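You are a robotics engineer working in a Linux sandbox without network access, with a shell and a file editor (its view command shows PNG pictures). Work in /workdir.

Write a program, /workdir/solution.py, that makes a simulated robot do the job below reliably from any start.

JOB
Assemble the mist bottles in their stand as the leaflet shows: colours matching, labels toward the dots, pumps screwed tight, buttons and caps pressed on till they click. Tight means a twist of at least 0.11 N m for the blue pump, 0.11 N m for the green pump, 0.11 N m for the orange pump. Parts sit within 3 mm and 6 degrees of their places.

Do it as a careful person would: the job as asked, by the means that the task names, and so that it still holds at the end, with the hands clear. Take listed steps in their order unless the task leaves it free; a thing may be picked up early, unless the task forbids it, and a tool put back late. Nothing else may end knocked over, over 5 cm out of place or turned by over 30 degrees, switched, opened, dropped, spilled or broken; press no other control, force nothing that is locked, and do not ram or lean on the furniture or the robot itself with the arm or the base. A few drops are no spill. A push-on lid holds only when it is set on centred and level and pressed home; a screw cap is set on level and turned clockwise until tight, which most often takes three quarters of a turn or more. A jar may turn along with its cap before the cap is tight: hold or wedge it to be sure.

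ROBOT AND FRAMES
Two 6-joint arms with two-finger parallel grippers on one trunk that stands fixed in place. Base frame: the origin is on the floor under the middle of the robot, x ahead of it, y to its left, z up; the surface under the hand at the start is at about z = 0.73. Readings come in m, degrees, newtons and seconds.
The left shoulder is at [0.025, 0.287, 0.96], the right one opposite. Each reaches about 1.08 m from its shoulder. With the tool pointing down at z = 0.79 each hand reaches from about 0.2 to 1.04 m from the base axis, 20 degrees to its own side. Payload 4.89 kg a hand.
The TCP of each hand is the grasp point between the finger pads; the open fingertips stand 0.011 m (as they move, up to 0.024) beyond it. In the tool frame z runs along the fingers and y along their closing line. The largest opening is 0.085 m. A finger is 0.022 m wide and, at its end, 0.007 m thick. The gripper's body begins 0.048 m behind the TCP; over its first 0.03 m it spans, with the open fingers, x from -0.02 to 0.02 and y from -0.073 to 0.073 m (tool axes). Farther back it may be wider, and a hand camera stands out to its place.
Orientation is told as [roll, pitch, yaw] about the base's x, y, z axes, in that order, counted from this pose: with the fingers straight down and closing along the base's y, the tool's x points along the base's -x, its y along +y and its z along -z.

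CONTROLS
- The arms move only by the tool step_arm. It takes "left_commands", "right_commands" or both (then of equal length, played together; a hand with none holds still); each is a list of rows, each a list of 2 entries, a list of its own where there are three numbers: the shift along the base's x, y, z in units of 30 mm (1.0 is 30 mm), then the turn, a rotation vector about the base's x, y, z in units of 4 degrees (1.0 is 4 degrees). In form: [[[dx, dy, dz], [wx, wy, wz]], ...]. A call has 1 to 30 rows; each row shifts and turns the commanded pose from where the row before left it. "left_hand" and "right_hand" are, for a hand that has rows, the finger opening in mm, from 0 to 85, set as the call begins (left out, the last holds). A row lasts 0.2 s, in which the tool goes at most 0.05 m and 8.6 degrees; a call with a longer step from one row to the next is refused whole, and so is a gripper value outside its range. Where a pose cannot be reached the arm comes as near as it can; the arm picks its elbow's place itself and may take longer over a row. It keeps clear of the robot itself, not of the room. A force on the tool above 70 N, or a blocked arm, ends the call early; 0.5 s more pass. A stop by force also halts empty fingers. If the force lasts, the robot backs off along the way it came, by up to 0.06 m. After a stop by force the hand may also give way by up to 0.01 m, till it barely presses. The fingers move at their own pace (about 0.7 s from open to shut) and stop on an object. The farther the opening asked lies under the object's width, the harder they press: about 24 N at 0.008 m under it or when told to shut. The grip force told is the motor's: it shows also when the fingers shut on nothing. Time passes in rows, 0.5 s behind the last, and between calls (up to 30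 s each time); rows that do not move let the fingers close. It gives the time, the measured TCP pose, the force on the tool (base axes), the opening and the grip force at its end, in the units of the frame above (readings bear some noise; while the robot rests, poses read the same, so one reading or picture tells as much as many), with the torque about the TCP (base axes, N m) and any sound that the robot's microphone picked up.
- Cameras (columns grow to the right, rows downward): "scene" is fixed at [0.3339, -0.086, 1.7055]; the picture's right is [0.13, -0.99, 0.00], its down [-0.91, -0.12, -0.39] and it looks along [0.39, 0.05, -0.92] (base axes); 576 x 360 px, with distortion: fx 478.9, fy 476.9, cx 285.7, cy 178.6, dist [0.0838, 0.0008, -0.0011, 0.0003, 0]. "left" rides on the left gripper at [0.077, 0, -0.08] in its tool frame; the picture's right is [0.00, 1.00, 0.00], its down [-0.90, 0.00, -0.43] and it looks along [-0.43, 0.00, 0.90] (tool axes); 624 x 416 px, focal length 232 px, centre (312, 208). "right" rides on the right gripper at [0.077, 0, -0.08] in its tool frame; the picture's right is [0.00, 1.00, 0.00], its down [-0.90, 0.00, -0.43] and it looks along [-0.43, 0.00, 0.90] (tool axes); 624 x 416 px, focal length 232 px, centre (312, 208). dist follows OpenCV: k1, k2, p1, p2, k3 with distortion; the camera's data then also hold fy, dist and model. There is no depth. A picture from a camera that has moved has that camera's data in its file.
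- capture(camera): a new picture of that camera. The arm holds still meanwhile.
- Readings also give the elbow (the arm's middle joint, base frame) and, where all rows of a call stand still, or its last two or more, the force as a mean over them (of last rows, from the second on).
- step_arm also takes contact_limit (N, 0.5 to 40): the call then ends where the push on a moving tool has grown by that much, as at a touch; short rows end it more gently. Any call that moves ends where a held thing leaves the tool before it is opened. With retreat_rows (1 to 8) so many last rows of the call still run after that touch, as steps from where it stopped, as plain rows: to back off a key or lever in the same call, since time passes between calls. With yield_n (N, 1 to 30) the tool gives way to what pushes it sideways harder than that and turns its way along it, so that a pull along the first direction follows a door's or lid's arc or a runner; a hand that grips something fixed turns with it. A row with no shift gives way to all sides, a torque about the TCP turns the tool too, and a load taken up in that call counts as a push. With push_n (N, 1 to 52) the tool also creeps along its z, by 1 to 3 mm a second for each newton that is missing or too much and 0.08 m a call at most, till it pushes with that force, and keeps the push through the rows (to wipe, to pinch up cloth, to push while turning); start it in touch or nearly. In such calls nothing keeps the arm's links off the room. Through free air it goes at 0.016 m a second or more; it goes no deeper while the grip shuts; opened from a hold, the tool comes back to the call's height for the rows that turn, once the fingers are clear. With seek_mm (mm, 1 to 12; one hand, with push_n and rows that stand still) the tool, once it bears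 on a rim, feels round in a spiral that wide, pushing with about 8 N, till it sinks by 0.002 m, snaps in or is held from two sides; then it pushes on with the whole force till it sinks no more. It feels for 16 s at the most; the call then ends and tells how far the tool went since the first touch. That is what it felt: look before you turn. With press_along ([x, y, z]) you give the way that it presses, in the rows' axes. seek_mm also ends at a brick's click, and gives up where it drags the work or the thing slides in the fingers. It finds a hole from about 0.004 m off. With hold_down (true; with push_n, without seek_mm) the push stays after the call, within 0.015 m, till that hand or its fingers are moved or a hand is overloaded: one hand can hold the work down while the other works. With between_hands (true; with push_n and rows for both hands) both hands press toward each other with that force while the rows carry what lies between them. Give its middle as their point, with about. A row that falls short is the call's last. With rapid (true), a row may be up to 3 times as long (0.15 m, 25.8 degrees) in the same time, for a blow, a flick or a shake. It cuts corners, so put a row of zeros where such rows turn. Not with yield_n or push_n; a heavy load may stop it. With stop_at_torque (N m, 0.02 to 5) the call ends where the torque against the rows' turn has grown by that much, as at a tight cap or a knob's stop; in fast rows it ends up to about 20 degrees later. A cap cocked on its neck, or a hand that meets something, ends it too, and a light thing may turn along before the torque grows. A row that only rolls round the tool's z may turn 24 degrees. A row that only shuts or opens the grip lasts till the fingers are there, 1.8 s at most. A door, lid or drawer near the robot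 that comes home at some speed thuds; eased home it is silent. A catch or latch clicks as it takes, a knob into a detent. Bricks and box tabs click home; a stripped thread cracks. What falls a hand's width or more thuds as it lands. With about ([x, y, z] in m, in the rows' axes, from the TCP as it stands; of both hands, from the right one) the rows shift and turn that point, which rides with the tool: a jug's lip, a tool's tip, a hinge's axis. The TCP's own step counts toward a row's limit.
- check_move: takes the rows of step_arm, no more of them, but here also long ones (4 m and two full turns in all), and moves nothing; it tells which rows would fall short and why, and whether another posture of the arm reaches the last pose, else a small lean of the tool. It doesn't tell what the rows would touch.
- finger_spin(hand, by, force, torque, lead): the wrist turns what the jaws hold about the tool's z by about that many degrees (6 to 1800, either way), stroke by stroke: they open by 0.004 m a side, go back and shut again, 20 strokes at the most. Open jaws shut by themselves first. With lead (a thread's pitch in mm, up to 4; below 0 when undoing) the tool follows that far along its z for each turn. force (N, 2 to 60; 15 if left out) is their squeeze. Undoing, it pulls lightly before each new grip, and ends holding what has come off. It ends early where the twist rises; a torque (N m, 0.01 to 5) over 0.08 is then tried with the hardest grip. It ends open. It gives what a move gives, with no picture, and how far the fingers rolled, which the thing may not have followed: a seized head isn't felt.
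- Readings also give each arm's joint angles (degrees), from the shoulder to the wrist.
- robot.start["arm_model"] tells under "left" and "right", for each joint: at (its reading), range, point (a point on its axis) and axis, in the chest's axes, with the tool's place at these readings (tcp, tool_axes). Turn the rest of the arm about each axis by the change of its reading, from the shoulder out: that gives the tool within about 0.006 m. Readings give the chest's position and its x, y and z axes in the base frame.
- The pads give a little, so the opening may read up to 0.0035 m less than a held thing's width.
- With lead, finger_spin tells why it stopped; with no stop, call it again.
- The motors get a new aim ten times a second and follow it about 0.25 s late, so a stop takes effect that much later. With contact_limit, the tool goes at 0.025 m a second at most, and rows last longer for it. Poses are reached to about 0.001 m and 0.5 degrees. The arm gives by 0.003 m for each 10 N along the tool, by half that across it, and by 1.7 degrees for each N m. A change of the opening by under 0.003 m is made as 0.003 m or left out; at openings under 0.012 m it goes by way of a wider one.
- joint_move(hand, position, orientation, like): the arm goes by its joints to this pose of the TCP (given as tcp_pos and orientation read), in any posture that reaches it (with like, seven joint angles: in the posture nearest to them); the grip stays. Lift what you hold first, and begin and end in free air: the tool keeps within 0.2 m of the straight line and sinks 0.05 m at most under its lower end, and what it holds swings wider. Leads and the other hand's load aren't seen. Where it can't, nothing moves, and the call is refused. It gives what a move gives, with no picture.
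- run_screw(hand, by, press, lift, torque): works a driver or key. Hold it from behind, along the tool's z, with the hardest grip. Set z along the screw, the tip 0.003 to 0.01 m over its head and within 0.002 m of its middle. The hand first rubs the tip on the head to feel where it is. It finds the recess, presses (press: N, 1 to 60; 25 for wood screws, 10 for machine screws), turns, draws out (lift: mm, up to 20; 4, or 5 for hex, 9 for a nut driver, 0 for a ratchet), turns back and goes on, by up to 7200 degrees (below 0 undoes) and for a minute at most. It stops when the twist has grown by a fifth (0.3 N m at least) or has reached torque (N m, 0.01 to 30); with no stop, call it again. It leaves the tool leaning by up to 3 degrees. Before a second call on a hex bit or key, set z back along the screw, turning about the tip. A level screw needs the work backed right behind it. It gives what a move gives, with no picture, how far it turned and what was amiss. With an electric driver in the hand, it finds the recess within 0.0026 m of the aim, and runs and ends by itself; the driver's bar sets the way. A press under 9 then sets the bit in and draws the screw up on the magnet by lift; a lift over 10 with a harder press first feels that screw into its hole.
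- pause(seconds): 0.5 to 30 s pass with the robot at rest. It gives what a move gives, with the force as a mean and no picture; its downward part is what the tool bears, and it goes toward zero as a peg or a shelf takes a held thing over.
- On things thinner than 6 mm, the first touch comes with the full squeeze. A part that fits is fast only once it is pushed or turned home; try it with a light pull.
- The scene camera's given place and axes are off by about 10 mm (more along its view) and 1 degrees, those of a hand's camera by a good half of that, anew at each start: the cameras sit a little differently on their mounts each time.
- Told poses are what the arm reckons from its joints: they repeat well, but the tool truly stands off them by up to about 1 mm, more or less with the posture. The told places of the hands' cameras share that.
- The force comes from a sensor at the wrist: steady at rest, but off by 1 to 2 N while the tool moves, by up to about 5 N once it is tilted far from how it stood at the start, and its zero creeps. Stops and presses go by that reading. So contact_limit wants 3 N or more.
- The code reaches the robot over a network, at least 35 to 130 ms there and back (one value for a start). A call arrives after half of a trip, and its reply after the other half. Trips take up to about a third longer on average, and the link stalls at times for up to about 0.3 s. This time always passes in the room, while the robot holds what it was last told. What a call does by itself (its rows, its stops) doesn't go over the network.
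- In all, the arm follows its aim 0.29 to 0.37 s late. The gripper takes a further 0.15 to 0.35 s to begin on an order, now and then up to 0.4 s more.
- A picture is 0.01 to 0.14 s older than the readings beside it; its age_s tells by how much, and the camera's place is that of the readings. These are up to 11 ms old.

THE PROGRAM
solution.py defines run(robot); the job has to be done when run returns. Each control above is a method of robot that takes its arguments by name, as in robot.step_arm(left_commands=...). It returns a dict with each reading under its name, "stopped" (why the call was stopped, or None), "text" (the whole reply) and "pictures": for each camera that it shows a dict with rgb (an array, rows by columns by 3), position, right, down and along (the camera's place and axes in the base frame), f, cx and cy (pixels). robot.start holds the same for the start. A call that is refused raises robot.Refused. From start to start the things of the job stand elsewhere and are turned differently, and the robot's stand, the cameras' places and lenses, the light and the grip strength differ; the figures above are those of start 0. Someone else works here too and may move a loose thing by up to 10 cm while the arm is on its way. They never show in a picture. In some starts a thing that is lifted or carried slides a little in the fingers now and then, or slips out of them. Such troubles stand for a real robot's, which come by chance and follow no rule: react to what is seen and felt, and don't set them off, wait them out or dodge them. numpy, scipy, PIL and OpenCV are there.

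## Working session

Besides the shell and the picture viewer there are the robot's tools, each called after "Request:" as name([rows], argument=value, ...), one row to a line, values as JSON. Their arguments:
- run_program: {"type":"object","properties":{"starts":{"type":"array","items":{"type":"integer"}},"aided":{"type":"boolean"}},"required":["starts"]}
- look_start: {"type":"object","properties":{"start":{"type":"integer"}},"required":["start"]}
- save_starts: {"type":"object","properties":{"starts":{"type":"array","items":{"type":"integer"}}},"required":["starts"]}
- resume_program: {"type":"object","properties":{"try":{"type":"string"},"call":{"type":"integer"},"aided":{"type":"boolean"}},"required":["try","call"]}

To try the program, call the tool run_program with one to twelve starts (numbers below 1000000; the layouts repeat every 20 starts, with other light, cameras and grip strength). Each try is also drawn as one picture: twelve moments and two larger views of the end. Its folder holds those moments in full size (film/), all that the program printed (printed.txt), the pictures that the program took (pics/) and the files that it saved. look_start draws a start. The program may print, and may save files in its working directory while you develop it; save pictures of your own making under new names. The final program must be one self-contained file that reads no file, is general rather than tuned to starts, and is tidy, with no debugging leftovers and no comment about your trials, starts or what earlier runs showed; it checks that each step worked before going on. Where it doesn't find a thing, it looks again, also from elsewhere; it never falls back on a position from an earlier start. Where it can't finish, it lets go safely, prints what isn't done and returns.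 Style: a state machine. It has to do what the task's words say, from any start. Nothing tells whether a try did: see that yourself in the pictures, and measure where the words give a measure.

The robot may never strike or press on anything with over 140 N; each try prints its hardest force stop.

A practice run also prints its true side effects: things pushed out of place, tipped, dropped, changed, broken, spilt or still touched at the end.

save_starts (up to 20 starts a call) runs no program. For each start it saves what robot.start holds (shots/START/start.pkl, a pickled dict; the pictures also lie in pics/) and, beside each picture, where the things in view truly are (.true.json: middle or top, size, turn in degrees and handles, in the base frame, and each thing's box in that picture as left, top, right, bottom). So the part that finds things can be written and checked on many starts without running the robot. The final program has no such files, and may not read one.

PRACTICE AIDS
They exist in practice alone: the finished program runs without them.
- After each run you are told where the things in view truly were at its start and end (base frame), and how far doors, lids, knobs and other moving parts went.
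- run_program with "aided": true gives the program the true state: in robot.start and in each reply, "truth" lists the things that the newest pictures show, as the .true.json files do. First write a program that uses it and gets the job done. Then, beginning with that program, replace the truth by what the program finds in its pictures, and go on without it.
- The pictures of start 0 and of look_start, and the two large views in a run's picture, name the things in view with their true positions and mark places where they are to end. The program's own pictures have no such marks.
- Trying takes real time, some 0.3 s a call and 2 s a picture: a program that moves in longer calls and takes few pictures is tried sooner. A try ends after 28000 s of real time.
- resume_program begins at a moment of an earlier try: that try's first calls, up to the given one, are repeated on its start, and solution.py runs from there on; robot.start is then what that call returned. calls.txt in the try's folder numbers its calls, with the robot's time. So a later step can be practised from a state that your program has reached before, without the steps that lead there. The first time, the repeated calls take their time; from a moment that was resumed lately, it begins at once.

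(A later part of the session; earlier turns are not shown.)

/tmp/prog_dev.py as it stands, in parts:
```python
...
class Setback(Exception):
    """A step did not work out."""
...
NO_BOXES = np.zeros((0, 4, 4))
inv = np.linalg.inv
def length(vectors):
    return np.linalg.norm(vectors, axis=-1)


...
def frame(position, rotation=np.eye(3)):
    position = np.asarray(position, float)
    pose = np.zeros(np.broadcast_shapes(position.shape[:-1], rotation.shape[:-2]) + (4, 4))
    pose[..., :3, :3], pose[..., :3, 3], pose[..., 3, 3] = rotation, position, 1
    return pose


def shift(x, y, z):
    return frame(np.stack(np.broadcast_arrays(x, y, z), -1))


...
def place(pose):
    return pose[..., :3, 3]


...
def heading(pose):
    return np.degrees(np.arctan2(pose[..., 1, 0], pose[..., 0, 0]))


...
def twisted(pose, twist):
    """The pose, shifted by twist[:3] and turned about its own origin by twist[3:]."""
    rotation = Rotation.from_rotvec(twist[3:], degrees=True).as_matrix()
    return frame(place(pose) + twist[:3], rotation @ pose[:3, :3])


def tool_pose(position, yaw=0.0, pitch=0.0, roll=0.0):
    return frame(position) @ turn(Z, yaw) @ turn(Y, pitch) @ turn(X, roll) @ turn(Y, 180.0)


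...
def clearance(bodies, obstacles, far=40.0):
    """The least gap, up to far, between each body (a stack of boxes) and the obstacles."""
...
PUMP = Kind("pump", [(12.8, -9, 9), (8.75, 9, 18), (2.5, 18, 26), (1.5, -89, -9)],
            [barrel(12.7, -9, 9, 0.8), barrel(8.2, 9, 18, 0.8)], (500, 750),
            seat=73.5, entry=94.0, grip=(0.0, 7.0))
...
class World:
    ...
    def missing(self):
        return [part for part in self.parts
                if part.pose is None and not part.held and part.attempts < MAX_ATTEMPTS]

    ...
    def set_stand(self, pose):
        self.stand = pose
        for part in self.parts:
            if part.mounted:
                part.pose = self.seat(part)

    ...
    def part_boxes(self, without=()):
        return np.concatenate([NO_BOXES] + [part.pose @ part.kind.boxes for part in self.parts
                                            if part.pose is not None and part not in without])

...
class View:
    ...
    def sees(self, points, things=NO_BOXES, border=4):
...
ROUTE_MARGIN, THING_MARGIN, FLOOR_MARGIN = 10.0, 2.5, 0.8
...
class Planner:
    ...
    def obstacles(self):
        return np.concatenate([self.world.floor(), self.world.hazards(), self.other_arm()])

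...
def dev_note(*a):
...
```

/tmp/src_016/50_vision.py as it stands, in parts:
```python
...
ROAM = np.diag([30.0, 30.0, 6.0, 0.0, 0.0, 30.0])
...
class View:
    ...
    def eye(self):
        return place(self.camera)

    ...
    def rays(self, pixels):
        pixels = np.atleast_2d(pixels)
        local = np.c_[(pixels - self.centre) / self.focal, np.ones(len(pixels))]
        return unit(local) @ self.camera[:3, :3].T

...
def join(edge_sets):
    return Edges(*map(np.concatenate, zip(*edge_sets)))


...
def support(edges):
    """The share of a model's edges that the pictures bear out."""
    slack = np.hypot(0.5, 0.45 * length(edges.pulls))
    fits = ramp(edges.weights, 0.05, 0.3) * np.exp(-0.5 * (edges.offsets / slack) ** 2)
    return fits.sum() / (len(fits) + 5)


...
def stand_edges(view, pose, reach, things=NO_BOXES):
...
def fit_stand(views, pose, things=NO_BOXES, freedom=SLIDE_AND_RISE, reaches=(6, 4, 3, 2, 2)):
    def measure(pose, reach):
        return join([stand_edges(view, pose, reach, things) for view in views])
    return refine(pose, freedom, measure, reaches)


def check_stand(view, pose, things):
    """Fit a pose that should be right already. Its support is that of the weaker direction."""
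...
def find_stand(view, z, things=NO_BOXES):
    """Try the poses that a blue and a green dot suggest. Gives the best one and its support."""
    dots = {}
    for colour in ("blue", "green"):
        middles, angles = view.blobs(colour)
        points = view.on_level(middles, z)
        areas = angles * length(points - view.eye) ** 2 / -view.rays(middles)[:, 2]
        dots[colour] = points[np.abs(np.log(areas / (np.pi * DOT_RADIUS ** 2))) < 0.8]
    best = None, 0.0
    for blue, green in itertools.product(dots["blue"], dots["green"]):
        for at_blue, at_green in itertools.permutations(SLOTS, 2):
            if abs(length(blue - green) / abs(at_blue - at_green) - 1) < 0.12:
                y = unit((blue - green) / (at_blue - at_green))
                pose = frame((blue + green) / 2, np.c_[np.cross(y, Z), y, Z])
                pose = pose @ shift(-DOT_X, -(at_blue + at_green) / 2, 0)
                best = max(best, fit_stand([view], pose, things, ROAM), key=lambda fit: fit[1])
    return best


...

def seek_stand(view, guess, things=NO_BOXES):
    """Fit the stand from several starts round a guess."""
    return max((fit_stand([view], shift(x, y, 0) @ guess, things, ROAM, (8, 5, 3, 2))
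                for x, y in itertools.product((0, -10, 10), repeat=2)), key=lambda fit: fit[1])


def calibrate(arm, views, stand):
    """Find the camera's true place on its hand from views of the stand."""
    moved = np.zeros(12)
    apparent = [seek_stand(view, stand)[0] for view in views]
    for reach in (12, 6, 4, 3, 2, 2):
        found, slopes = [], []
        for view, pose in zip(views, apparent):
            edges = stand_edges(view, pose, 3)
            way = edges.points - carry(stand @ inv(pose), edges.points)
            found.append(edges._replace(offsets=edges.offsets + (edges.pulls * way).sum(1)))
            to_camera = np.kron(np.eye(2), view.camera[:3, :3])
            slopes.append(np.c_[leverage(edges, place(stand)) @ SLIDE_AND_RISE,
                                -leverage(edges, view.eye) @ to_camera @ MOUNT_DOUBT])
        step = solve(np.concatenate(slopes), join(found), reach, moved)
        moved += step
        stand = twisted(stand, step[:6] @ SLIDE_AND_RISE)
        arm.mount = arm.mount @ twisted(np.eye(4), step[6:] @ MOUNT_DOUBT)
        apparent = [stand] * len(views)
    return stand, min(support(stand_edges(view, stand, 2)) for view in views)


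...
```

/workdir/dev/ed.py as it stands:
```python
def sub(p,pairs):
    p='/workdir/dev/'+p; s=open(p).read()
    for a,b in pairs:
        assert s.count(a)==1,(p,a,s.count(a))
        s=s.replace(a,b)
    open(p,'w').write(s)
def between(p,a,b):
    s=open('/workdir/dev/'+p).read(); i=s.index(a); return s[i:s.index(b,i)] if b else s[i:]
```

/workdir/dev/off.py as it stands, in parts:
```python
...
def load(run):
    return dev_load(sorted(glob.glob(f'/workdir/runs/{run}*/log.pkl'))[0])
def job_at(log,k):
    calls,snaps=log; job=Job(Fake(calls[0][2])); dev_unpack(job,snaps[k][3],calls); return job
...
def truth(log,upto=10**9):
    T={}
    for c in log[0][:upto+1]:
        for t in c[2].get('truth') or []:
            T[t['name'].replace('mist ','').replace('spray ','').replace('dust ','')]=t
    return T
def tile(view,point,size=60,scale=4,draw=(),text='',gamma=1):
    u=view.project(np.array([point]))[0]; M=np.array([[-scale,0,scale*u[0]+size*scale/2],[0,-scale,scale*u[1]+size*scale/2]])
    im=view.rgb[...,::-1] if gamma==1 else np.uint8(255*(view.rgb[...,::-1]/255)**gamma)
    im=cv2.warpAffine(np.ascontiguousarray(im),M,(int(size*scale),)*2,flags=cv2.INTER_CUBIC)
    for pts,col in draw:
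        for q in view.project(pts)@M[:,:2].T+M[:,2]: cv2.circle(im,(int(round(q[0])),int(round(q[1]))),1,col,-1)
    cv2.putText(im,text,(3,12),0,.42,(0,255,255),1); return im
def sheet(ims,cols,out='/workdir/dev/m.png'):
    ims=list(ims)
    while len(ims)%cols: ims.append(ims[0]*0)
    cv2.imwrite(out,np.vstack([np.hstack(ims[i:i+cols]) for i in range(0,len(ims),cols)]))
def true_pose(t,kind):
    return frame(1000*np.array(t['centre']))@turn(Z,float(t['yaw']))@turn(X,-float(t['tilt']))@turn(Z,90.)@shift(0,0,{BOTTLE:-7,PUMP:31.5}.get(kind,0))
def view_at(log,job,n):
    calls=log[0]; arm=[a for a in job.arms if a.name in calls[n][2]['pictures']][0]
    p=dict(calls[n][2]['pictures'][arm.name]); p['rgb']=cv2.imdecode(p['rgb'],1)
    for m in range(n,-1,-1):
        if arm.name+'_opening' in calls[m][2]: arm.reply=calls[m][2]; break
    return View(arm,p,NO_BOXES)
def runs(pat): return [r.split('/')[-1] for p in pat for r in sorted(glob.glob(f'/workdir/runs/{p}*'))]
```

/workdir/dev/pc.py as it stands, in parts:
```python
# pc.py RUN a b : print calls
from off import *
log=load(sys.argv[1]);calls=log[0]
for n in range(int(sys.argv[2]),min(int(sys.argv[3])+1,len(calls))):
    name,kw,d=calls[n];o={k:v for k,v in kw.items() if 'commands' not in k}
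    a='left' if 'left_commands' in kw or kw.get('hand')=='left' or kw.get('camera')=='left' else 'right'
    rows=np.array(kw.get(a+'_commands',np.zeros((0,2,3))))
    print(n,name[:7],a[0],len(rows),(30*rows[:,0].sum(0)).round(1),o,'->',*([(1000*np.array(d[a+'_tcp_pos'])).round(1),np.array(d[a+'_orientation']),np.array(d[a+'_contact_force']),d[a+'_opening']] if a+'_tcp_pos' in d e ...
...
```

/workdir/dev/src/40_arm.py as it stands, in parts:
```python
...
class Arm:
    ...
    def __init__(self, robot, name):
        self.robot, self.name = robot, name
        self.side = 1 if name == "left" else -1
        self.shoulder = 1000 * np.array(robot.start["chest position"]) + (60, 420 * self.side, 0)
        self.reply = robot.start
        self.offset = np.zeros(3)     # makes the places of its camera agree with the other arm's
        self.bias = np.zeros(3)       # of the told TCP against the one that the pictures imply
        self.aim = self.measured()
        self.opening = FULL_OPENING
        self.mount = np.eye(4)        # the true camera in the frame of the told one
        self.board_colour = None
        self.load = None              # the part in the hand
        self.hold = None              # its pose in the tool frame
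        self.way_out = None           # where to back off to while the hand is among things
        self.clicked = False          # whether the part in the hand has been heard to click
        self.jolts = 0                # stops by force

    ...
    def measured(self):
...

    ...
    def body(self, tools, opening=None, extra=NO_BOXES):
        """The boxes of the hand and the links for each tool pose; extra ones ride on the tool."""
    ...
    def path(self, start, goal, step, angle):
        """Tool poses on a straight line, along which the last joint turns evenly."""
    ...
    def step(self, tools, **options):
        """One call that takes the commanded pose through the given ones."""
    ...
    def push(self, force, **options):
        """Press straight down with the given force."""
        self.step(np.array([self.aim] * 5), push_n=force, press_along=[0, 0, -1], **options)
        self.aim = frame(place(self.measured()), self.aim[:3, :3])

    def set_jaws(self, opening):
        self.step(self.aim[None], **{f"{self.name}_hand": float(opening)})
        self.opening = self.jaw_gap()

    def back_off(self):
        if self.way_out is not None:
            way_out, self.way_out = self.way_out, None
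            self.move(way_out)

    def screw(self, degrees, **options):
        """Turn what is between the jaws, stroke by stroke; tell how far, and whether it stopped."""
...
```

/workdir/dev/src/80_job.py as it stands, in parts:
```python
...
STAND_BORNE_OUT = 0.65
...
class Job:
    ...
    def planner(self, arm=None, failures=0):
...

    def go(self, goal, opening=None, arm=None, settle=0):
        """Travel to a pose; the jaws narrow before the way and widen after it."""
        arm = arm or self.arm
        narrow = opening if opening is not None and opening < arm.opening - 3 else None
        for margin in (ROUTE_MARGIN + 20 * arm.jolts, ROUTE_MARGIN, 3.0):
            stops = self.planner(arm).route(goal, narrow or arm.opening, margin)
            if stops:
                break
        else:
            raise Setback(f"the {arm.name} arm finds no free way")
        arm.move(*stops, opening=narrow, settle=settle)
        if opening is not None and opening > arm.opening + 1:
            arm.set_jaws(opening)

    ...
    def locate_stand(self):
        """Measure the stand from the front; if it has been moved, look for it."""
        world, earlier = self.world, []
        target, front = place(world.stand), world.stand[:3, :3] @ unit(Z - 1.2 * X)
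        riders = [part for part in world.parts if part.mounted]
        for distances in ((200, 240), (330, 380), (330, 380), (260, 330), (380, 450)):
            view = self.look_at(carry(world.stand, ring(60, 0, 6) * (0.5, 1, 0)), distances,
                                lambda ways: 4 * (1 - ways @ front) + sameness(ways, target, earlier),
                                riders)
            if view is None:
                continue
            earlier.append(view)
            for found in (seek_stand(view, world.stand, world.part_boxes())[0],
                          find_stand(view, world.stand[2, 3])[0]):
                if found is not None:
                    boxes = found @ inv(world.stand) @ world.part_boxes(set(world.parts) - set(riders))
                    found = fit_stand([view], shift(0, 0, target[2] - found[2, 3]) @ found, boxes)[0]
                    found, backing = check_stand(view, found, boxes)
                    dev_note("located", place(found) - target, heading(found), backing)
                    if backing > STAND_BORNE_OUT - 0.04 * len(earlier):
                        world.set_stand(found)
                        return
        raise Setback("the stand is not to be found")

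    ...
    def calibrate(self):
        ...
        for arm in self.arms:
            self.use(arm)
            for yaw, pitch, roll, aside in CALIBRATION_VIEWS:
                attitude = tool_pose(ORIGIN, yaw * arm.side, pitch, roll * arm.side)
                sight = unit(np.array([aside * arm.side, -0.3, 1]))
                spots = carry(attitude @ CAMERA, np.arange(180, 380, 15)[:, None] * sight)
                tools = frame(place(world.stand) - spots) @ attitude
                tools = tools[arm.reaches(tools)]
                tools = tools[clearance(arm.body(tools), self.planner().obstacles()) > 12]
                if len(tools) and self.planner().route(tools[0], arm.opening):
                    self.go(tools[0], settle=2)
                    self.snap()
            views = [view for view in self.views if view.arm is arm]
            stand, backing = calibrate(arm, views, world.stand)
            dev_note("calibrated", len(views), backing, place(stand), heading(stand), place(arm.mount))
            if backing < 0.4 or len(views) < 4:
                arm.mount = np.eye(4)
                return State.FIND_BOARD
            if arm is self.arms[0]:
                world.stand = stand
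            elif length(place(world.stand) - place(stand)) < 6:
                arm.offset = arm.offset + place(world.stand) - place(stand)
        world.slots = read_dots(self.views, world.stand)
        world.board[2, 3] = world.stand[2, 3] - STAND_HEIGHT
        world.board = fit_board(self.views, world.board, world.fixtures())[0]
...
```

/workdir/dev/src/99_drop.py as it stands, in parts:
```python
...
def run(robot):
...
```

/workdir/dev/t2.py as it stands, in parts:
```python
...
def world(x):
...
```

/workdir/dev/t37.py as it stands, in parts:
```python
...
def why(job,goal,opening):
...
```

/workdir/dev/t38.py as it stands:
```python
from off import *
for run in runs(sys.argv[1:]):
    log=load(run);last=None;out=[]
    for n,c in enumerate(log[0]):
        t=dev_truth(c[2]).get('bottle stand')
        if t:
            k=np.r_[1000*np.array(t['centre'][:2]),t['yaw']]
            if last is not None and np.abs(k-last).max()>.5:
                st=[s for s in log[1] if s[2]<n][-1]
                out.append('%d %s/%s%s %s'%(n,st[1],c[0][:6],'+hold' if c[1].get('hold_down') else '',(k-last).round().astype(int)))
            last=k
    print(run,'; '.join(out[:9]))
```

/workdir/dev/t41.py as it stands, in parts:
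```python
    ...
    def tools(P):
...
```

View /workdir/dev/m.png

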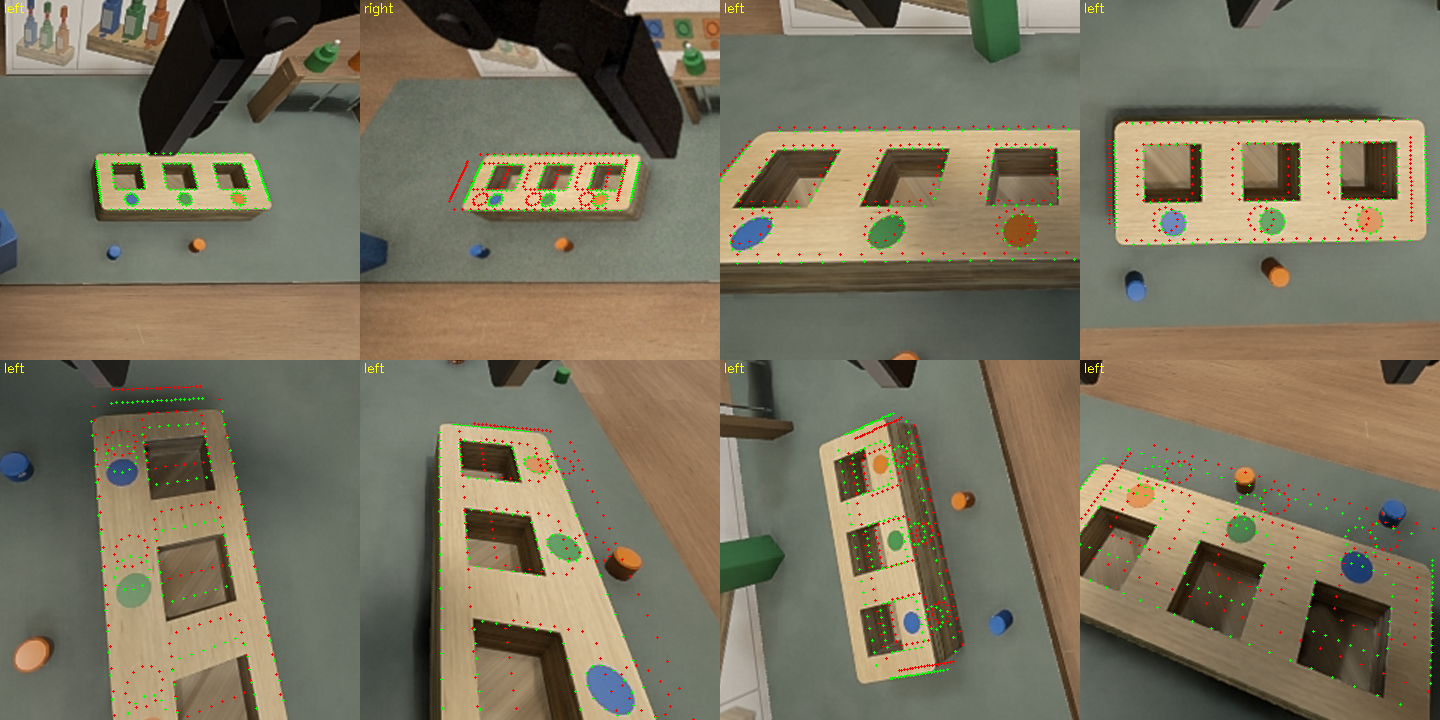

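```bash
cd /workdir/dev; cat > /tmp/e2.py <<'E'
import sys; sys.path.insert(0,'/workdir/dev')
from ed import *
sub('src/50_vision.py',[
("""        areas = angles * length(points - view.eye) ** 2 / -view.rays(middles)[:, 2]
""","""        areas = angles * length(points - view.eye) ** 3 / abs(view.eye[2] - z)
"""),
(between('src/50_vision.py',"def seek_stand(","    for reach in (12, 6, 4, 3, 2, 2):"),
'''def seek_stand(view, guess, things=NO_BOXES):
    """Fit the stand by its dots or from ever farther round a guess, till a fit is borne out."""
    best = find_stand(view, guess[2, 3], things)
    for offset in sorted(itertools.product(range(-30, 31, 10), repeat=2), key=np.linalg.norm):
        if best[1] < 0.75:
            fit = fit_stand([view], shift(*offset, 0) @ guess, things, ROAM, (8, 5, 3, 2))
            best = max(fit, best, key=lambda fit: fit[1])
    return best


def calibrate(arm, views, stand):
    """Find the camera's true place on its hand; tell the stand's pose and how many views agree."""
    fits = [(view, *seek_stand(view, stand)) for view in views]
    fits = [fit for fit in fits if fit[2] > 0.55]
    if not fits:
        return stand, 0
    views, apparent, _ = zip(*fits)
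    moved = np.zeros(12)
'''),
("    return stand, min(support(stand_edges(view, stand, 2)) for view in views)\n","    return stand, sum(support(stand_edges(view, stand, 2)) > 0.55 for view in views)\n"),
])
sub('src/40_arm.py',[
("""        self.jolts = 0 ""","""        self.holding_down = False
        self.jolts = 0 """),
("""        self.aim = frame(place(self.measured()), self.aim[:3, :3])

    def set_jaws""","""        self.aim = frame(place(self.measured()), self.aim[:3, :3])
        self.holding_down = options.get("hold_down", False)

    def set_jaws"""),
("""    def back_off(self):
""","""    def back_off(self):
        if self.holding_down:
            # The commanded pose has sunk by as much as the arm gives.
            self.step(np.array([shift(0, 0, 22) @ self.aim] * 2))
            self.aim, self.holding_down = self.measured(), False
"""),
])
sub('src/80_job.py',[
("""            stand, backing = calibrate(arm, views, world.stand)
            dev_note("calibrated", len(views), backing, place(stand), heading(stand), place(arm.mount))
            if backing < 0.4 or len(views) < 4:
""","""            stand, agreeing = calibrate(arm, views, world.stand)
            dev_note("calibrated", len(views), agreeing, place(stand), heading(stand), place(arm.mount))
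            if agreeing < 5:
"""),
("tools = tools[clearance(arm.body(tools), self.planner().obstacles()) > 12]","tools = tools[clearance(arm.body(tools), self.planner().obstacles()) > 20]"),
("""        for margin in (ROUTE_MARGIN + 20 * arm.jolts, ROUTE_MARGIN, 3.0):
""","""        doubt = 20 * (arm.jolts + (not self.world.slots))
        for margin in (ROUTE_MARGIN + doubt, ROUTE_MARGIN, 3.0):
"""),
(between('src/80_job.py',"            for found in (seek_stand(","        raise Setback(\"the stand is not"),
'''            found = seek_stand(view, world.stand, world.part_boxes())[0]
            boxes = found @ inv(world.stand) @ world.part_boxes(set(world.parts) - set(riders))
            found = fit_stand([view], shift(0, 0, target[2] - found[2, 3]) @ found, boxes)[0]
            found, backing = check_stand(view, found, boxes)
            dev_note("located", place(found) - target, heading(found), backing)
            if backing > STAND_BORNE_OUT - 0.04 * len(earlier):
                world.set_stand(found)
                return
'''),
])
E
python /tmp/e2.py; cat > t45.py <<'E'
# calibration with enlarged mount errors
from off import *
import multiprocessing as mp,time
def one(run):
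    log=load(run);calls,snaps=log;out=[];rng=np.random.default_rng(1)
    job=job_at(log,1);w=job.world;S=1000*np.array(truth(log,17)['bottle stand']['centre'])+18*Z
    end=snaps[2][2]
    for arm in job.arms:
        ns=[n for n in range(1,end+1) if calls[n][0]=='capture' and arm.name in calls[n][2]['pictures']]
        if len(ns)<5: continue
        for big in (0,1):
            arm.mount=np.eye(4);E=twisted(np.eye(4),big*rng.normal(size=6)*(5,5,5,.7,.7,.7))
            vs=[view_at(log,job,n) for n in ns]
            for v in vs: v.told=v.told@E
            t0=time.process_time();g=find_stand(vs[0],778.)[0];g=w.stand if g is None else g
            st,n=calibrate(arm,vs,g);out.append('%s %d/%d %s |m|%.0f %.0fs'%(arm.name[0],n,len(vs),(place(st)-S).round(1),length(place(arm.mount)),time.process_time()-t0))
    return run[4:]+' '+' ; '.join(out)
if __name__=='__main__':
    for r in mp.Pool(2).imap(one,runs(sys.argv[1:])): print(r)
E
python t45.py 016 017
```

```text
start1 l 7/7 [-0.7 -0.8 -0.6] |m|9 2s ; l 7/7 [-0.7 -0.8 -0.6] |m|5 2s ; r 7/7 [ 0.3  0.3 -1.1] |m|10 2s ; r 7/7 [ 0.3  0.3 -1. ] |m|9 2s
start10 l 7/7 [ 0.6  0.6 -0.3] |m|4 4s ; l 7/7 [ 0.6  0.6 -0.3] |m|3 4s ; r 7/7 [-0.1 -0.2 -1.5] |m|10 6s ; r 6/7 [ 0.  -0.3 -1.3] |m|11 8s
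start11 l 7/7 [-0.2 -0.5  0.1] |m|9 2s ; l 7/7 [-0.2 -0.5 -0. ] |m|11 2s ; r 7/7 [ 0.2  0.1 -0.8] |m|6 2s ; r 7/7 [ 0.2  0.1 -0.6] |m|9 2s
start12 l 7/7 [ 0.  -0.3 -0.7] |m|10 4s ; l 7/7 [ 0.  -0.3 -0.7] |m|7 4s ; r 7/7 [-0.6  0.1 -0.4] |m|2 2s ; r 7/7 [-0.6  0.1 -0.2] |m|4 4s
start16 l 7/7 [ 0.1 -0.7  0.2] |m|6 2s ; l 7/7 [ 0.1 -0.7  0.2] |m|9 2s ; r 7/7 [ 0.9  0.  -1.5] |m|5 1s ; r 7/7 [ 0.9  0.  -1.4] |m|5 4s
start18 l 7/7 [-1.1 -1.1 -0.1] |m|5 2s ; l 7/7 [-1.1 -1.1 -0.1] |m|9 2s ; r 7/7 [ 0.1  0.5 -1. ] |m|8 2s ; r 7/7 [ 0.1  0.5 -0.9] |m|5 5s
start19 l 7/7 [-0.  -0.6 -1.1] |m|10 2s ; l 7/7 [-0.  -0.6 -1.2] |m|7 1s ; r 7/7 [-0.8 -0.2 -1.7] |m|14 1s ; r 7/7 [-0.9 -0.3 -1.3] |m|15 1s
start3 l 7/7 [-0.7 -0.4  0. ] |m|9 1s ; l 7/7 [-0.7 -0.4  0. ] |m|9 1s ; r 7/7 [ 0.4 -0.3 -0.6] |m|6 1s ; r 7/7 [ 0.4 -0.3 -0.5] |m|6 1s
start5 l 7/7 [-1.1 -0.5 -0.3] |m|2 1s ; l 7/7 [-1.1 -0.5 -0.4] |m|5 1s ; r 7/7 [-0.1  0.7 -0.5] |m|3 1s ; r 7/7 [-0.1  0.7 -0.4] |m|4 3s
start6 l 6/7 [-0.6  0.3 -0.1] |m|11 3s ; l 7/7 [-0.6  0.3 -0.1] |m|11 3s ; r 7/7 [ 0.8 -0.3 -0.5] |m|6 4s ; r 6/7 [ 0.7 -0.3 -0.1] |m|9 7s
start7 l 7/7 [ 0.2 -0.8  0.1] |m|5 1s ; l 7/7 [ 0.2 -0.8  0.1] |m|6 1s ; r 7/7 [-0.6 -0.6 -0.5] |m|12 2s ; r 7/7 [-0.6 -0.6 -0.4] |m|13 2s
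start8 l 6/6 [-1.  -0.6  0.8] |m|11 1s ; l 6/6 [-0.9 -0.6  0.7] |m|10 1s ; r 7/7 [ 1.2  0.2 -0.7] |m|8 1s ; r 7/7 [ 1.2  0.2 -0.6] |m|11 3s
start13 l 7/7 [ 1.   0.1 -0.3] |m|4 1s ; l 7/7 [ 1.   0.1 -0.4] |m|8 2s ; r 7/7 [-0.4  0.3 -0.3] |m|4 1s ; r 7/7 [-0.4  0.3 -0.2] |m|4 2s
start14 l 7/7 [-0.8 -0.4 -0.5] |m|6 2s ; l 7/7 [-0.8 -0.4 -0.6] |m|6 3s ; r 7/7 [ 0.9  0.7 -1. ] |m|9 5s ; r 7/7 [ 0.9  0.7 -1. ] |m|10 7s
start15 l 6/6 [-0.3 -0.5 -0.2] |m|3 1s ; l 6/6 [-0.2 -0.5 -0.3] |m|7 1s ; r 7/7 [ 0.1  0.6 -1.4] |m|14 1s ; r 7/7 [ 0.   0.6 -1.3] |m|15 1s
start17 l 7/7 [-0.4 -0.7  0. ] |m|17 2s ; l 7/7 [-0.4 -0.7 -0. ] |m|15 2s ; r 7/7 [ 0.   0.9 -1.2] |m|6 1s ; r 7/7 [-0.   0.9 -1.1] |m|9 1s
start20 l 7/7 [-0.  -1.2 -0.5] |m|6 1s ; l 7/7 [-0.  -1.2 -0.5] |m|7 2s ; r 7/7 [-0.4  0.  -1.1] |m|4 3s ; r 7/7 [-0.4  0.  -1.1] |m|8 5s
start21 l 7/7 [-0.4 -0.5  0.2] |m|7 1s ; l 7/7 [-0.4 -0.5  0.1] |m|10 1s ; r 7/7 [ 0.4 -0.5 -0.5] |m|9 1s ; r 7/7 [ 0.4 -0.5 -0.4] |m|9 1s
start22 l 7/7 [ 0.3 -0.4 -0.9] |m|5 2s ; l 7/7 [ 0.3 -0.4 -0.9] |m|4 2s ; r 7/7 [ 0.8  0.6 -0.9] |m|3 2s ; r 7/7 [ 0.7  0.6 -0.8] |m|7 2s
start23 l 7/7 [ 0.8 -0.4 -0.3] |m|5 2s ; l 7/7 [ 0.8 -0.4 -0.3] |m|2 2s ; r 7/7 [-1.2  1.  -0.6] |m|8 1s ; r 7/7 [-1.2  1.  -0.2] |m|8 3s
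start24 l 7/7 [-0.5  0.7 -0.2] |m|13 2s ; l 7/7 [-0.5  0.7 -0.3] |m|12 1s ; r 7/7 [-0.1 -0.4 -0.7] |m|11 1s ; r 7/7 [-0.1 -0.5 -0.6] |m|12 4s
start25 l 7/7 [0.5 0.9 0. ] |m|11 2s ; l 7/7 [ 0.5  0.9 -0. ] |m|8 2s
start26 l 7/7 [ 0.2  0.1 -1. ] |m|9 4s ; l 7/7 [ 0.2  0.1 -1. ] |m|10 3s ; r 7/7 [-0.6 -0.6 -1. ] |m|2 1s ; r 7/7 [-0.6 -0.6 -0.8] |m|5 1s
start31 l 7/7 [ 0.5 -0.2  0.7] |m|3 2s ; l 7/7 [ 0.5 -0.2  0.7] |m|3 2s ; r 7/7 [ 0.3  0.8 -0.8] |m|5 1s ; r 7/7 [ 0.3  0.7 -0.6] |m|7 1s
```

```bash
cd /workdir/dev; python - <<'E'
from t37 import *
for run,n in (('017_start23',91),('017_start24',190)):
    log=load(run);k=[k for k,s in enumerate(log[1]) if s[1]=='RECOVER' and s[2]==n][0]
    job=job_at(log,k);job.arm=job.arms[0];print([p.name for p in job.world.missing()],place(job.arms[1].aim));why(job,tool_pose((400,450,1030)),job.arm.opening)
E
sed -n '/\[65\] SETBACK/,/\[92\]/p' ../runs/017_start23/notes.txt | cut -c1-150
```

```text
['blue bottle', 'blue pump', 'blue button', 'blue cap'] [ 400. -450. 1030.]
from [726.67 126.06 850.46] [-0.52 -0.04 -0.85] -48.0 to [ 400.  450. 1030.] [ 0.  0. -1.] -28.0 start reach True gap [-15.]
0 0 43 [] -15.0 0 378.0 0.13 48.0
840 0 43 [] -15.0 0 378.0 0.13 48.0
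870 0 44 [] -15.0 0 378.0 0.13 48.0
900 0 46 [] -15.0 0 378.0 0.13 48.0
940 0 49 [] -15.0 0 378.0 0.13 48.0
990 0 52 [] -15.0 0 378.0 0.13 48.0
900 70 55 [] -15.0 0 340.0 0.14 48.0
870 -30 48 [] -15.0 0 378.0 0.13 48.0
['green bottle', 'green pump', 'green button', 'green cap'] [ 400. -450. 1030.]
from [527.02 213.   846.84] [ 0.52  0.03 -0.85] 134.0 to [ 400.  450. 1030.] [ 0.  0. -1.] -28.0 start reach True gap [-15.]
0 0 43 [] -15.0 0 279.0 0.14 134.0
840 0 43 [] -15.0 0 279.0 0.14 134.0
870 0 45 [] -15.0 0 286.0 0.14 134.0
900 0 48 [] -15.0 0 296.0 0.14 134.0
940 0 51 [] -15.0 0 296.0 0.14 134.0
990 0 55 [] -15.0 0 296.0 0.14 134.0
900 70 59 [7 8 9] -15.0 0 241.0 0.17 136.0
870 -30 49 [] -15.0 0 296.0 0.14 134.0
    [65] SETBACK the left arm was stopped: stopped: the held thing left the tool
[65] t=163 real=288 cpu=42 RECOVER blue bottle left
[66] t=164 real=289 cpu=42 CHOOSE blue bottle left
[66] t=164 real=289 cpu=42 LOOK orange bottle left
    [68] look [738.43 315.42 786.29] 0.0 0.86 0.0
[68] t=168 real=296 cpu=43 LOOK orange bottle left
    [70] look [738.93 313.98 786.77] 0.0 0.69 1.93
[70] t=174 real=306 cpu=45 PLAN orange bottle left
[70] t=174 real=306 cpu=45 PICK orange bottle left
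    [74] before [-0.15 -0.32  0.  ] 6.08 0.65
[79] t=190 real=329 cpu=45 FIT orange bottle left
    [80] call step_arm thud stopped in row 13 (left hand): the held thing left the tool; the commanded pose is now the measured one
    [80] SETBACK the left arm was stopped: stopped in row 13 (left hand): the held thing left the tool; the commanded pose is now the measured one
[80] t=194 real=336 cpu=45 RECOVER orange bottle left
[81] t=194 real=338 cpu=45 CHOOSE orange bottle left
[81] t=194 real=338 cpu=45 SURVEY orange bottle left
[83] t=196 real=342 cpu=46 CHOOSE orange bottle left
[83] t=196 real=342 cpu=46 LOOK blue bottle left
    [85] look [634.73  95.22 796.39] 0.0 0.06 0.0
[85] t=200 real=349 cpu=47 LOOK blue bottle left
    [87] look [634.76  95.07 796.35] 0.0 0.03 0.19
[87] t=203 real=359 cpu=48 LOOK blue bottle left
    [89] look [625.93 108.91 796.51] 0.0 0.03 1.0
[89] t=208 real=368 cpu=49 LOOK blue bottle left
    [91] look [625.98 109.2  800.43] 0.0 0.04 0.16
[91] t=213 real=380 cpu=51 CHOOSE blue bottle left
[91] t=213 real=380 cpu=51 SURVEY blue bottle left
    [91] SETBACK the left arm finds no free way
[91] t=213 real=381 cpu=52 RECOVER blue bottle left
[92] t=216 real=385 cpu=52 CHOOSE blue bottle left
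```

```bash
cd /workdir/dev; sed -n '/DROPPING orange pump/,$p' ../runs/017_start15/notes.txt | grep -v "^\[.*CHOOSE" | cut -c1-150 | head -50; python pc.py 017_start15 150 156 "orange pump"; python - <<'E'
from off import *
log=load('017_start15');calls,snaps=log;job=job_at(log,len(snaps)-1);T=truth(log);print(T['orange pump'])
tp=true_pose(T['orange pump'],PUMP)
ns=[n for n in range(154,len(calls)) if calls[n][0]=='capture']
vs=[(n,view_at(log,job,n)) for n in ns]
sheet([tile(v,place(tp),100,2.6,[],str(n)) for n,v in vs if v.sees(place(tp)[None])[0]][:10],5)
E
```

```text
    [151] DROPPING orange pump [ 716.23 -166.9   969.5 ]
    [152] call step_arm thud None
    [153] SETBACK the right arm was stopped: stopped: the held thing left the tool
[153] t=403 real=753 cpu=54 RECOVER orange pump right
[154] t=404 real=754 cpu=54 LOOK blue pump right
    [156] look [ 800.92 -330.28  837.91] 0.0 0.76 inf
[156] t=407 real=758 cpu=55 LOOK blue pump right
    [158] look [ 800.27 -330.18  838.92] 0.0 0.83 inf
[158] t=414 real=767 cpu=56 PLAN blue pump right
[158] t=414 real=768 cpu=56 PICK blue pump right
    [161] before [-0.06 -0.16  0.  ] 0.0 0.82
[166] t=428 real=785 cpu=57 FIT blue pump right
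    [168] load 0.58 0.72 [-1.19 -0.    2.36]
    [168] stand [-0.8  -0.05 -0.11] 0.86
    [169] TRUE aim error [-1.  0.] z err 0.15 tilt 1 yaw -76.0 -90.0 stand err [-0.38 -0.5  -0.15]
    [171] lowered 0.0 [ 0.2 -0.6  4.5] False
[171] t=441 real=806 cpu=57 SCREW blue pump right
    [175] braced 5.87
    [177] call finger_spin None the twist at the wrist rose to the torque asked for
    [177] screwed 711.0 True
    [180] SETBACK the left arm did not arrive
[180] t=518 real=983 cpu=60 RECOVER blue pump right
[181] t=520 real=985 cpu=60 LOOK orange pump right
    [184] look [ 683.43 -109.02  859.13] 0.0 0.59 inf
[184] t=527 real=993 cpu=61 LOOK orange pump right
    [186] look [ 699.47 -120.47  790.64] 90.0 0.02 inf
[186] t=532 real=1000 cpu=62 LOOK orange pump right
    [188] look [ 680.56 -114.5   790.64] 90.0 0.69 inf
[188] t=536 real=1005 cpu=64 PLAN orange pump right
[189] t=543 real=1012 cpu=66 LOOK orange pump left
[189] t=543 real=1013 cpu=67 SURVEY orange pump right
[214] t=596 real=1076 cpu=74 SURVEY orange pump right
[239] t=664 real=1163 cpu=94 INSPECT orange pump right
    [241] stand [ 0.59 -0.17  0.3 ] 0.8
    [241] inspect blue pump [ 0.66  0.37 -0.55] 0.71
    [241] inspect green pump [ 0.74  0.41 -0.42] 0.64
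[241] t=667 real=1167 cpu=95 LOOK blue button right
150 step_ar r 3 [-0.1 -0.5 94. ] {} -> [ 799.9 -274.9  948.8] [ 0.3 -0.2 41.6] [ 0.8 -0.2 -1.2] 0.0252  
          orange pump [ 800. -275.  901.] -90.0 0
151 step_ar r 4 [-83.7 108.9  20.2] {} -> [ 715.9 -166.4  969.3] [ 0.3  0.1 23.8] [ 1.2 -0.7  0.2] 0.0252  
          orange pump [ 716. -166.  922.] -108.0 0
152 step_ar r 3 [-41.9  54.4  10.1] {'right_hand': 33.2} -> [ 674.5 -112.3  979.8] [ 0.   0.  15.2] [ 0.7 -0.8  0.2] 0.0332  thud
          orange pump [ 674. -112.  833.] -100.0 7
153 step_ar r 1 [0. 0. 0.] {'right_hand': 17.2} -> [ 674.5 -112.4  979.7] [ 0.   0.  15.2] [ 0.7 -0.7  0.2] 0.0172  
          orange pump [ 674. -112.  833.] -100.0 7
154 step_ar r 1 [0. 0. 0.] {} -> [ 674.5 -112.3  979.7] [ 0.   0.  15.2] [ 0.8 -0.6  0.4] 0.0172  
          orange pump [ 674. -112.  833.] -100.0 7
155 step_ar r 9 [ 146.3 -218.2  -85.4] {} -> [ 820.4 -330.6  894.3] [  0.1 -24.7  -0.1] [ 0.3 -1.7  0.5] 0.0172  
          orange pump [ 674. -112.  833.] -100.0 7
156 capture r 0 [0. 0. 0.] {'camera': 'right'} ->  
          orange pump [ 674. -112.  833.] -100.0 7
{'name': 'orange pump', 'centre': [0.675, -0.112, 0.833], 'size': [0.026, 0.026, 0.115], 'yaw': -99.0, 'tilt': 7, 'foot_top_z': [0.773, 0.892]}
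```

View /workdir/dev/m.png

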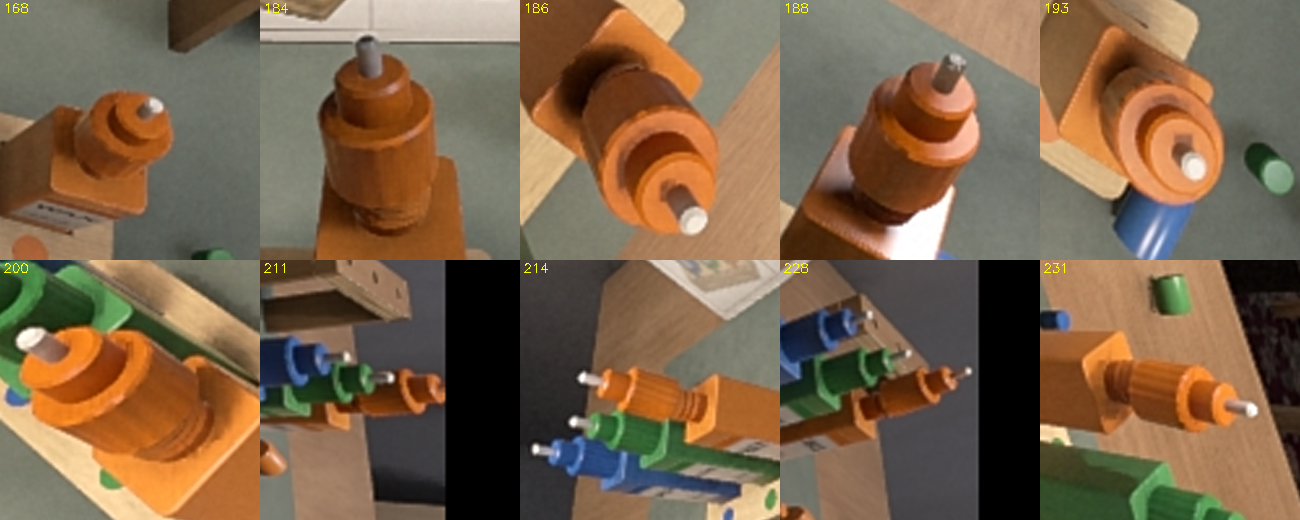

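```bash
cd /workdir/dev; sed -n '/DROPPING green bottle/,/^\[190\]/p' ../runs/017_start24/notes.txt | grep -v "^\[.*CHOOSE" | cut -c1-130 | head -70; python t38.py 017_start24 017_start20 017_start23 017_start21;  python pc.py 017_start24 152 182 "green bottle" | cut -c1-170
```

```text
    [120] DROPPING green bottle [754.68 165.06 990.  ]
    [121] call step_arm thud None
    [122] SETBACK the left arm was stopped: stopped: the held thing left the tool
[122] t=271 real=499 cpu=52 RECOVER green bottle left
[123] t=272 real=500 cpu=52 SURVEY green bottle left
[127] t=276 real=509 cpu=55 LOOK green bottle left
    [129] look [782.95 193.02 758.38] 90.0 0.74 inf
[129] t=282 real=516 cpu=56 LOOK green bottle left
    [131] look [781.92 193.67 759.22] 90.0 0.59 inf
[131] t=288 real=526 cpu=58 PLAN green bottle left
[131] t=288 real=527 cpu=60 PICK green bottle left
    [134] before [-0.15 -0.42  0.  ] 0.34 0.69
[139] t=302 real=546 cpu=60 SET_DOWN green bottle left
    [140] load 0.61 0.77 [-0.97 -0.    0.83]
    [142] load 0.62 0.75 [-0.91  0.    0.27]
    [145] set down 3.32
[147] t=313 real=567 cpu=61 LOOK green bottle left
    [149] look [625.74 231.28 758.78] 90.0 0.86 inf
[149] t=316 real=572 cpu=62 LOOK green bottle left
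    [151] look [624.55 231.28 759.16] 90.0 0.82 inf
[151] t=321 real=581 cpu=64 PLAN green bottle left
[151] t=321 real=581 cpu=65 PICK green bottle left
    [153] before [ 1.83 -0.32  0.  ] 0.12 0.81
[158] t=334 real=600 cpu=65 SET_DOWN green bottle left
    [159] load 0.6 0.6 [-0.12  0.   -0.26]
    [161] load 0.61 0.6 [-0.31 -0.    0.19]
    [164] set down 16.41
    [164] SETBACK the green bottle met something on its way down
[164] t=344 real=623 cpu=66 RECOVER green bottle left
[166] t=346 real=628 cpu=66 SET_DOWN green bottle left
    [167] load 0.56 0.54 [-0.73 -0.    0.43]
    [169] load 0.59 0.58 [-0.58  0.    0.31]
    [172] set down 16.69
    [172] SETBACK the green bottle met something on its way down
[172] t=353 real=643 cpu=67 RECOVER green bottle left
[174] t=355 real=648 cpu=67 SET_DOWN green bottle left
    [175] load 0.56 0.57 [-0.2   0.    0.21]
    [177] load 0.59 0.6 [-0.22  0.    0.22]
    [180] set down 16.69
[182] t=364 real=667 cpu=68 LOOK green bottle left
    [184] look [629.78 226.57 790.24] 0.0 0.45 0.0
[184] t=368 real=674 cpu=69 LOOK green bottle left
    [186] look [628.97 227.83 791.49] 0.0 0.37 1.16
[186] t=372 real=683 cpu=72 LOOK green bottle left
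    [188] look [629.69 227.43 791.12] 0.0 0.29 0.32
[188] t=379 real=694 cpu=77 LOOK green bottle left
    [190] look [624.39 231.92 792.28] 0.0 0.3 0.5
017_start24 227 SCREW/step_a [-9  3  0]; 269 SET_DOWN/step_a [1 0 0]; 328 FIT/step_a [-2  0  1]; 330 FIT/step_a [-3  1  1]; 342 FIT/step_a [-2  0  1]; 344 FIT/step_a [-3  0  2]; 356 FIT/step_a [-2  1  1]; 358 FIT/step_a [-3  0  1]; 370 FIT/step_a [-1  0  1]
017_start20 49 FIT/step_a [ 1 -1  1]; 51 RECOVER/step_a [0 1 0]; 52 RECOVER/step_a [-1  0  0]; 144 SCREW/finger [1 0 0]; 147 SCREW/step_a [-2  1  0]; 171 SCREW/finger [ 0 -1  0]; 209 FIT/step_a [0 0 1]; 219 SCREW/step_a [-2  0 -2]
017_start23 86 LOOK/step_a [ 0 -2  0]; 126 FIT/step_a [ 0 -1  0]; 150 FIT/step_a [-1  1  0]; 157 SCREW/finger [ 1 -1  0]; 186 SCREW/step_a [-2  1  0]
017_start21 152 SCREW/step_a [-1  0  0]; 175 SCREW/finger [ 1 -1  0]; 198 SCREW/step_a [0 1 0]; 200 SCREW/step_a+hold [ 0 -1  0]; 204 SCREW/step_a [-2  0  1]
152 step_ar l 22 [-189.6  -67.3   11.9] {} -> [566.2 229.9 803.6] [  0.2 -41.3   0.1] [-1.7 -0.2 -1.9] 0.0395  
          green bottle [632. 230. 759.] -90.0 90
153 capture l 0 [0. 0. 0.] {'camera': 'left'} ->  
          green bottle [632. 230. 759.] -90.0 90
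154 step_ar l 1 [ 9.4  0.5 -9. ] {} -> [576.  230.8 794.5] [ -0.4 -41.3   0.1] [-1.8 -0.5 -2.3] 0.0395  
          green bottle [632. 230. 759.] -90.0 90
155 step_ar l 9 [ 21.8  -0.  -24.8] {'contact_limit': 5.0} -> [597.5 230.9 769.7] [ -0.4 -41.4   0. ] [-1.4 -0.7 -1.7] 0.0395  
          green bottle [632. 230. 759.] -90.0 90
156 step_ar l 1 [0. 0. 0.] {'left_hand': 27.0} -> [597.4 230.9 769.7] [ -0.4 -41.4   0. ] [-1.4 -0.7 -1.9] 0.0347  
          green bottle [633. 231. 759.] -90.0 90
157 capture l 0 [0. 0. 0.] {'camera': 'left'} ->  
          green bottle [633. 231. 759.] -90.0 90
158 step_ar l 1 [-29.7   0.3  33.8] {} -> [568.3 231.4 803.6] [ -0.4 -41.4   0. ] [-1.3 -0.7 -2.9] 0.0347  
          green bottle [603. 231. 793.] -90.0 90
159 capture l 0 [0. 0. 0.] {'camera': 'left'} ->  
          green bottle [603. 231. 793.] -90.0 90
160 step_ar l 19 [66.9 -1.2 36.9] {} -> [635.6 229.2 839.9] [-0.1 48.8 -0.1] [ 0.2  0.  -0.6] 0.0347  
          green bottle [625. 229. 805.] -90.0 180
161 capture l 0 [0. 0. 0.] {'camera': 'left'} ->  
          green bottle [625. 229. 805.] -90.0 180
162 step_ar l 1 [-0.6  1.   0.7] {} -> [634.6 230.7 840.8] [-0.1 48.8 -0.1] [ 0.1  0.1 -0.6] 0.0347  
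          green bottle [624. 231. 806.] -90.0 180
163 step_ar l 11 [  0.   0. -27.] {'contact_limit': 5.0} -> [634.9 230.6 830. ] [-0.1 48.8 -0.1] [ 0.2 -0.7  0.8] 0.0347 stopped in row 7 (left hand): the force on the to
          green bottle [624. 231. 795.] -90.0 180
164 step_ar l 7 [  0.    0.  -16.4] {'contact_limit': 5.0} -> [635.  230.6 830. ] [-0.1 48.8 -0.1] [ 0.5 -0.5  0.1] 0.0347 stopped in row 3 (left hand): the force on the 
          green bottle [624. 231. 795.] -90.0 180
165 step_ar l 1 [0. 0. 0.] {} -> [635.  230.6 830. ] [-0.1 48.8 -0.1] [ 0.4 -0.5 -0.1] 0.0347  
          green bottle [624. 231. 795.] -90.0 180
166 step_ar l 1 [ 0.   0.  10.6] {} -> [634.8 230.8 840.4] [-0.1 48.8 -0.1] [ 0.3  0.  -1. ] 0.0347  
          green bottle [624. 231. 805.] -90.0 180
167 capture l 0 [0. 0. 0.] {'camera': 'left'} ->  
          green bottle [624. 231. 805.] -90.0 180
168 step_ar l 3 [ 0.5 -0.6  0.1] {} -> [634.8 229.7 840.5] [-0.1 48.8 -0.1] [ 0.  -0.5 -0.5] 0.0347  
          green bottle [625. 230. 805.] -90.0 180
169 capture l 0 [0. 0. 0.] {'camera': 'left'} ->  
          green bottle [625. 230. 805.] -90.0 180
170 step_ar l 1 [0.1 0.5 0.3] {} -> [635.  229.7 841.4] [-0.1 48.8 -0.1] [-0.2 -0.1 -0.6] 0.0347  
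          green bottle [625. 230. 806.] -90.0 180
171 step_ar l 11 [  0.   0. -27.] {'contact_limit': 5.0} -> [635.5 230.7 830.3] [-0.1 48.8 -0.1] [ 0.1 -0.5  0.3] 0.0347 stopped in row 7 (left hand): the force on the to
          green bottle [625. 231. 795.] -90.0 180
172 step_ar l 7 [  0.    0.  -16.7] {'contact_limit': 5.0} -> [635.5 230.6 830.3] [-0.1 48.8 -0.1] [-0.3 -0.3  0.7] 0.0347 stopped in row 3 (left hand): the force on the 
          green bottle [625. 231. 795.] -90.0 180
173 step_ar l 1 [0. 0. 0.] {} -> [635.5 230.6 830.3] [-0.1 48.8 -0.1] [ 0.1 -0.4  0.3] 0.0347  
          green bottle [625. 231. 795.] -90.0 180
174 step_ar l 1 [ 0.   0.  10.3] {} -> [635.7 230.7 840.4] [-0.1 48.8 -0.1] [ 0.5  0.1 -1. ] 0.0347  
          green bottle [625. 231. 805.] -90.0 180
175 capture l 0 [0. 0. 0.] {'camera': 'left'} ->  
          green bottle [625. 231. 805.] -90.0 180
176 step_ar l 3 [-0.5 -0.4  0.4] {} -> [634.6 230.3 840.3] [-0.1 48.8 -0.1] [ 0.4  0.  -0.8] 0.0347  
          green bottle [624. 230. 805.] -90.0 180
177 capture l 0 [0. 0. 0.] {'camera': 'left'} ->  
          green bottle [624. 230. 805.] -90.0 180
178 step_ar l 1 [ 0.5 -0.1  0.2] {} -> [635.7 229.8 841.1] [ 0.7 48.5  0.8] [ 0.1  0.4 -0.8] 0.0347  
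          green bottle [625. 230. 806.] -90.0 179
179 step_ar l 11 [  0.   0. -27.] {'contact_limit': 5.0} -> [635.8 229.9 830.3] [ 0.6 48.6  0.8] [-0.3  0.1  0.6] 0.0347 stopped in row 7 (left hand): the force on the to
          green bottle [625. 230. 795.] -90.0 180
180 step_ar l 7 [  0.    0.  -16.7] {'contact_limit': 5.0} -> [635.8 229.9 830.3] [ 0.6 48.6  0.8] [0.  0.3 0.4] 0.0347 stopped in row 3 (left hand): the force on the too
          green bottle [625. 230. 795.] -90.0 180
181 step_ar l 1 [0. 0. 0.] {'left_hand': 45.0} -> [635.8 229.9 830.3] [ 0.6 48.6  0.8] [0.  0.4 0. ] 0.0448  
          green bottle [626. 231. 795.] -90.0 180
182 step_ar l 1 [33.8  0.  29.7] {} -> [668.8 229.9 859.8] [ 0.6 48.5  0.8] [-0.2  0.1 -0.1] 0.0448  
          green bottle [626. 231. 795.] -90.0 180
```

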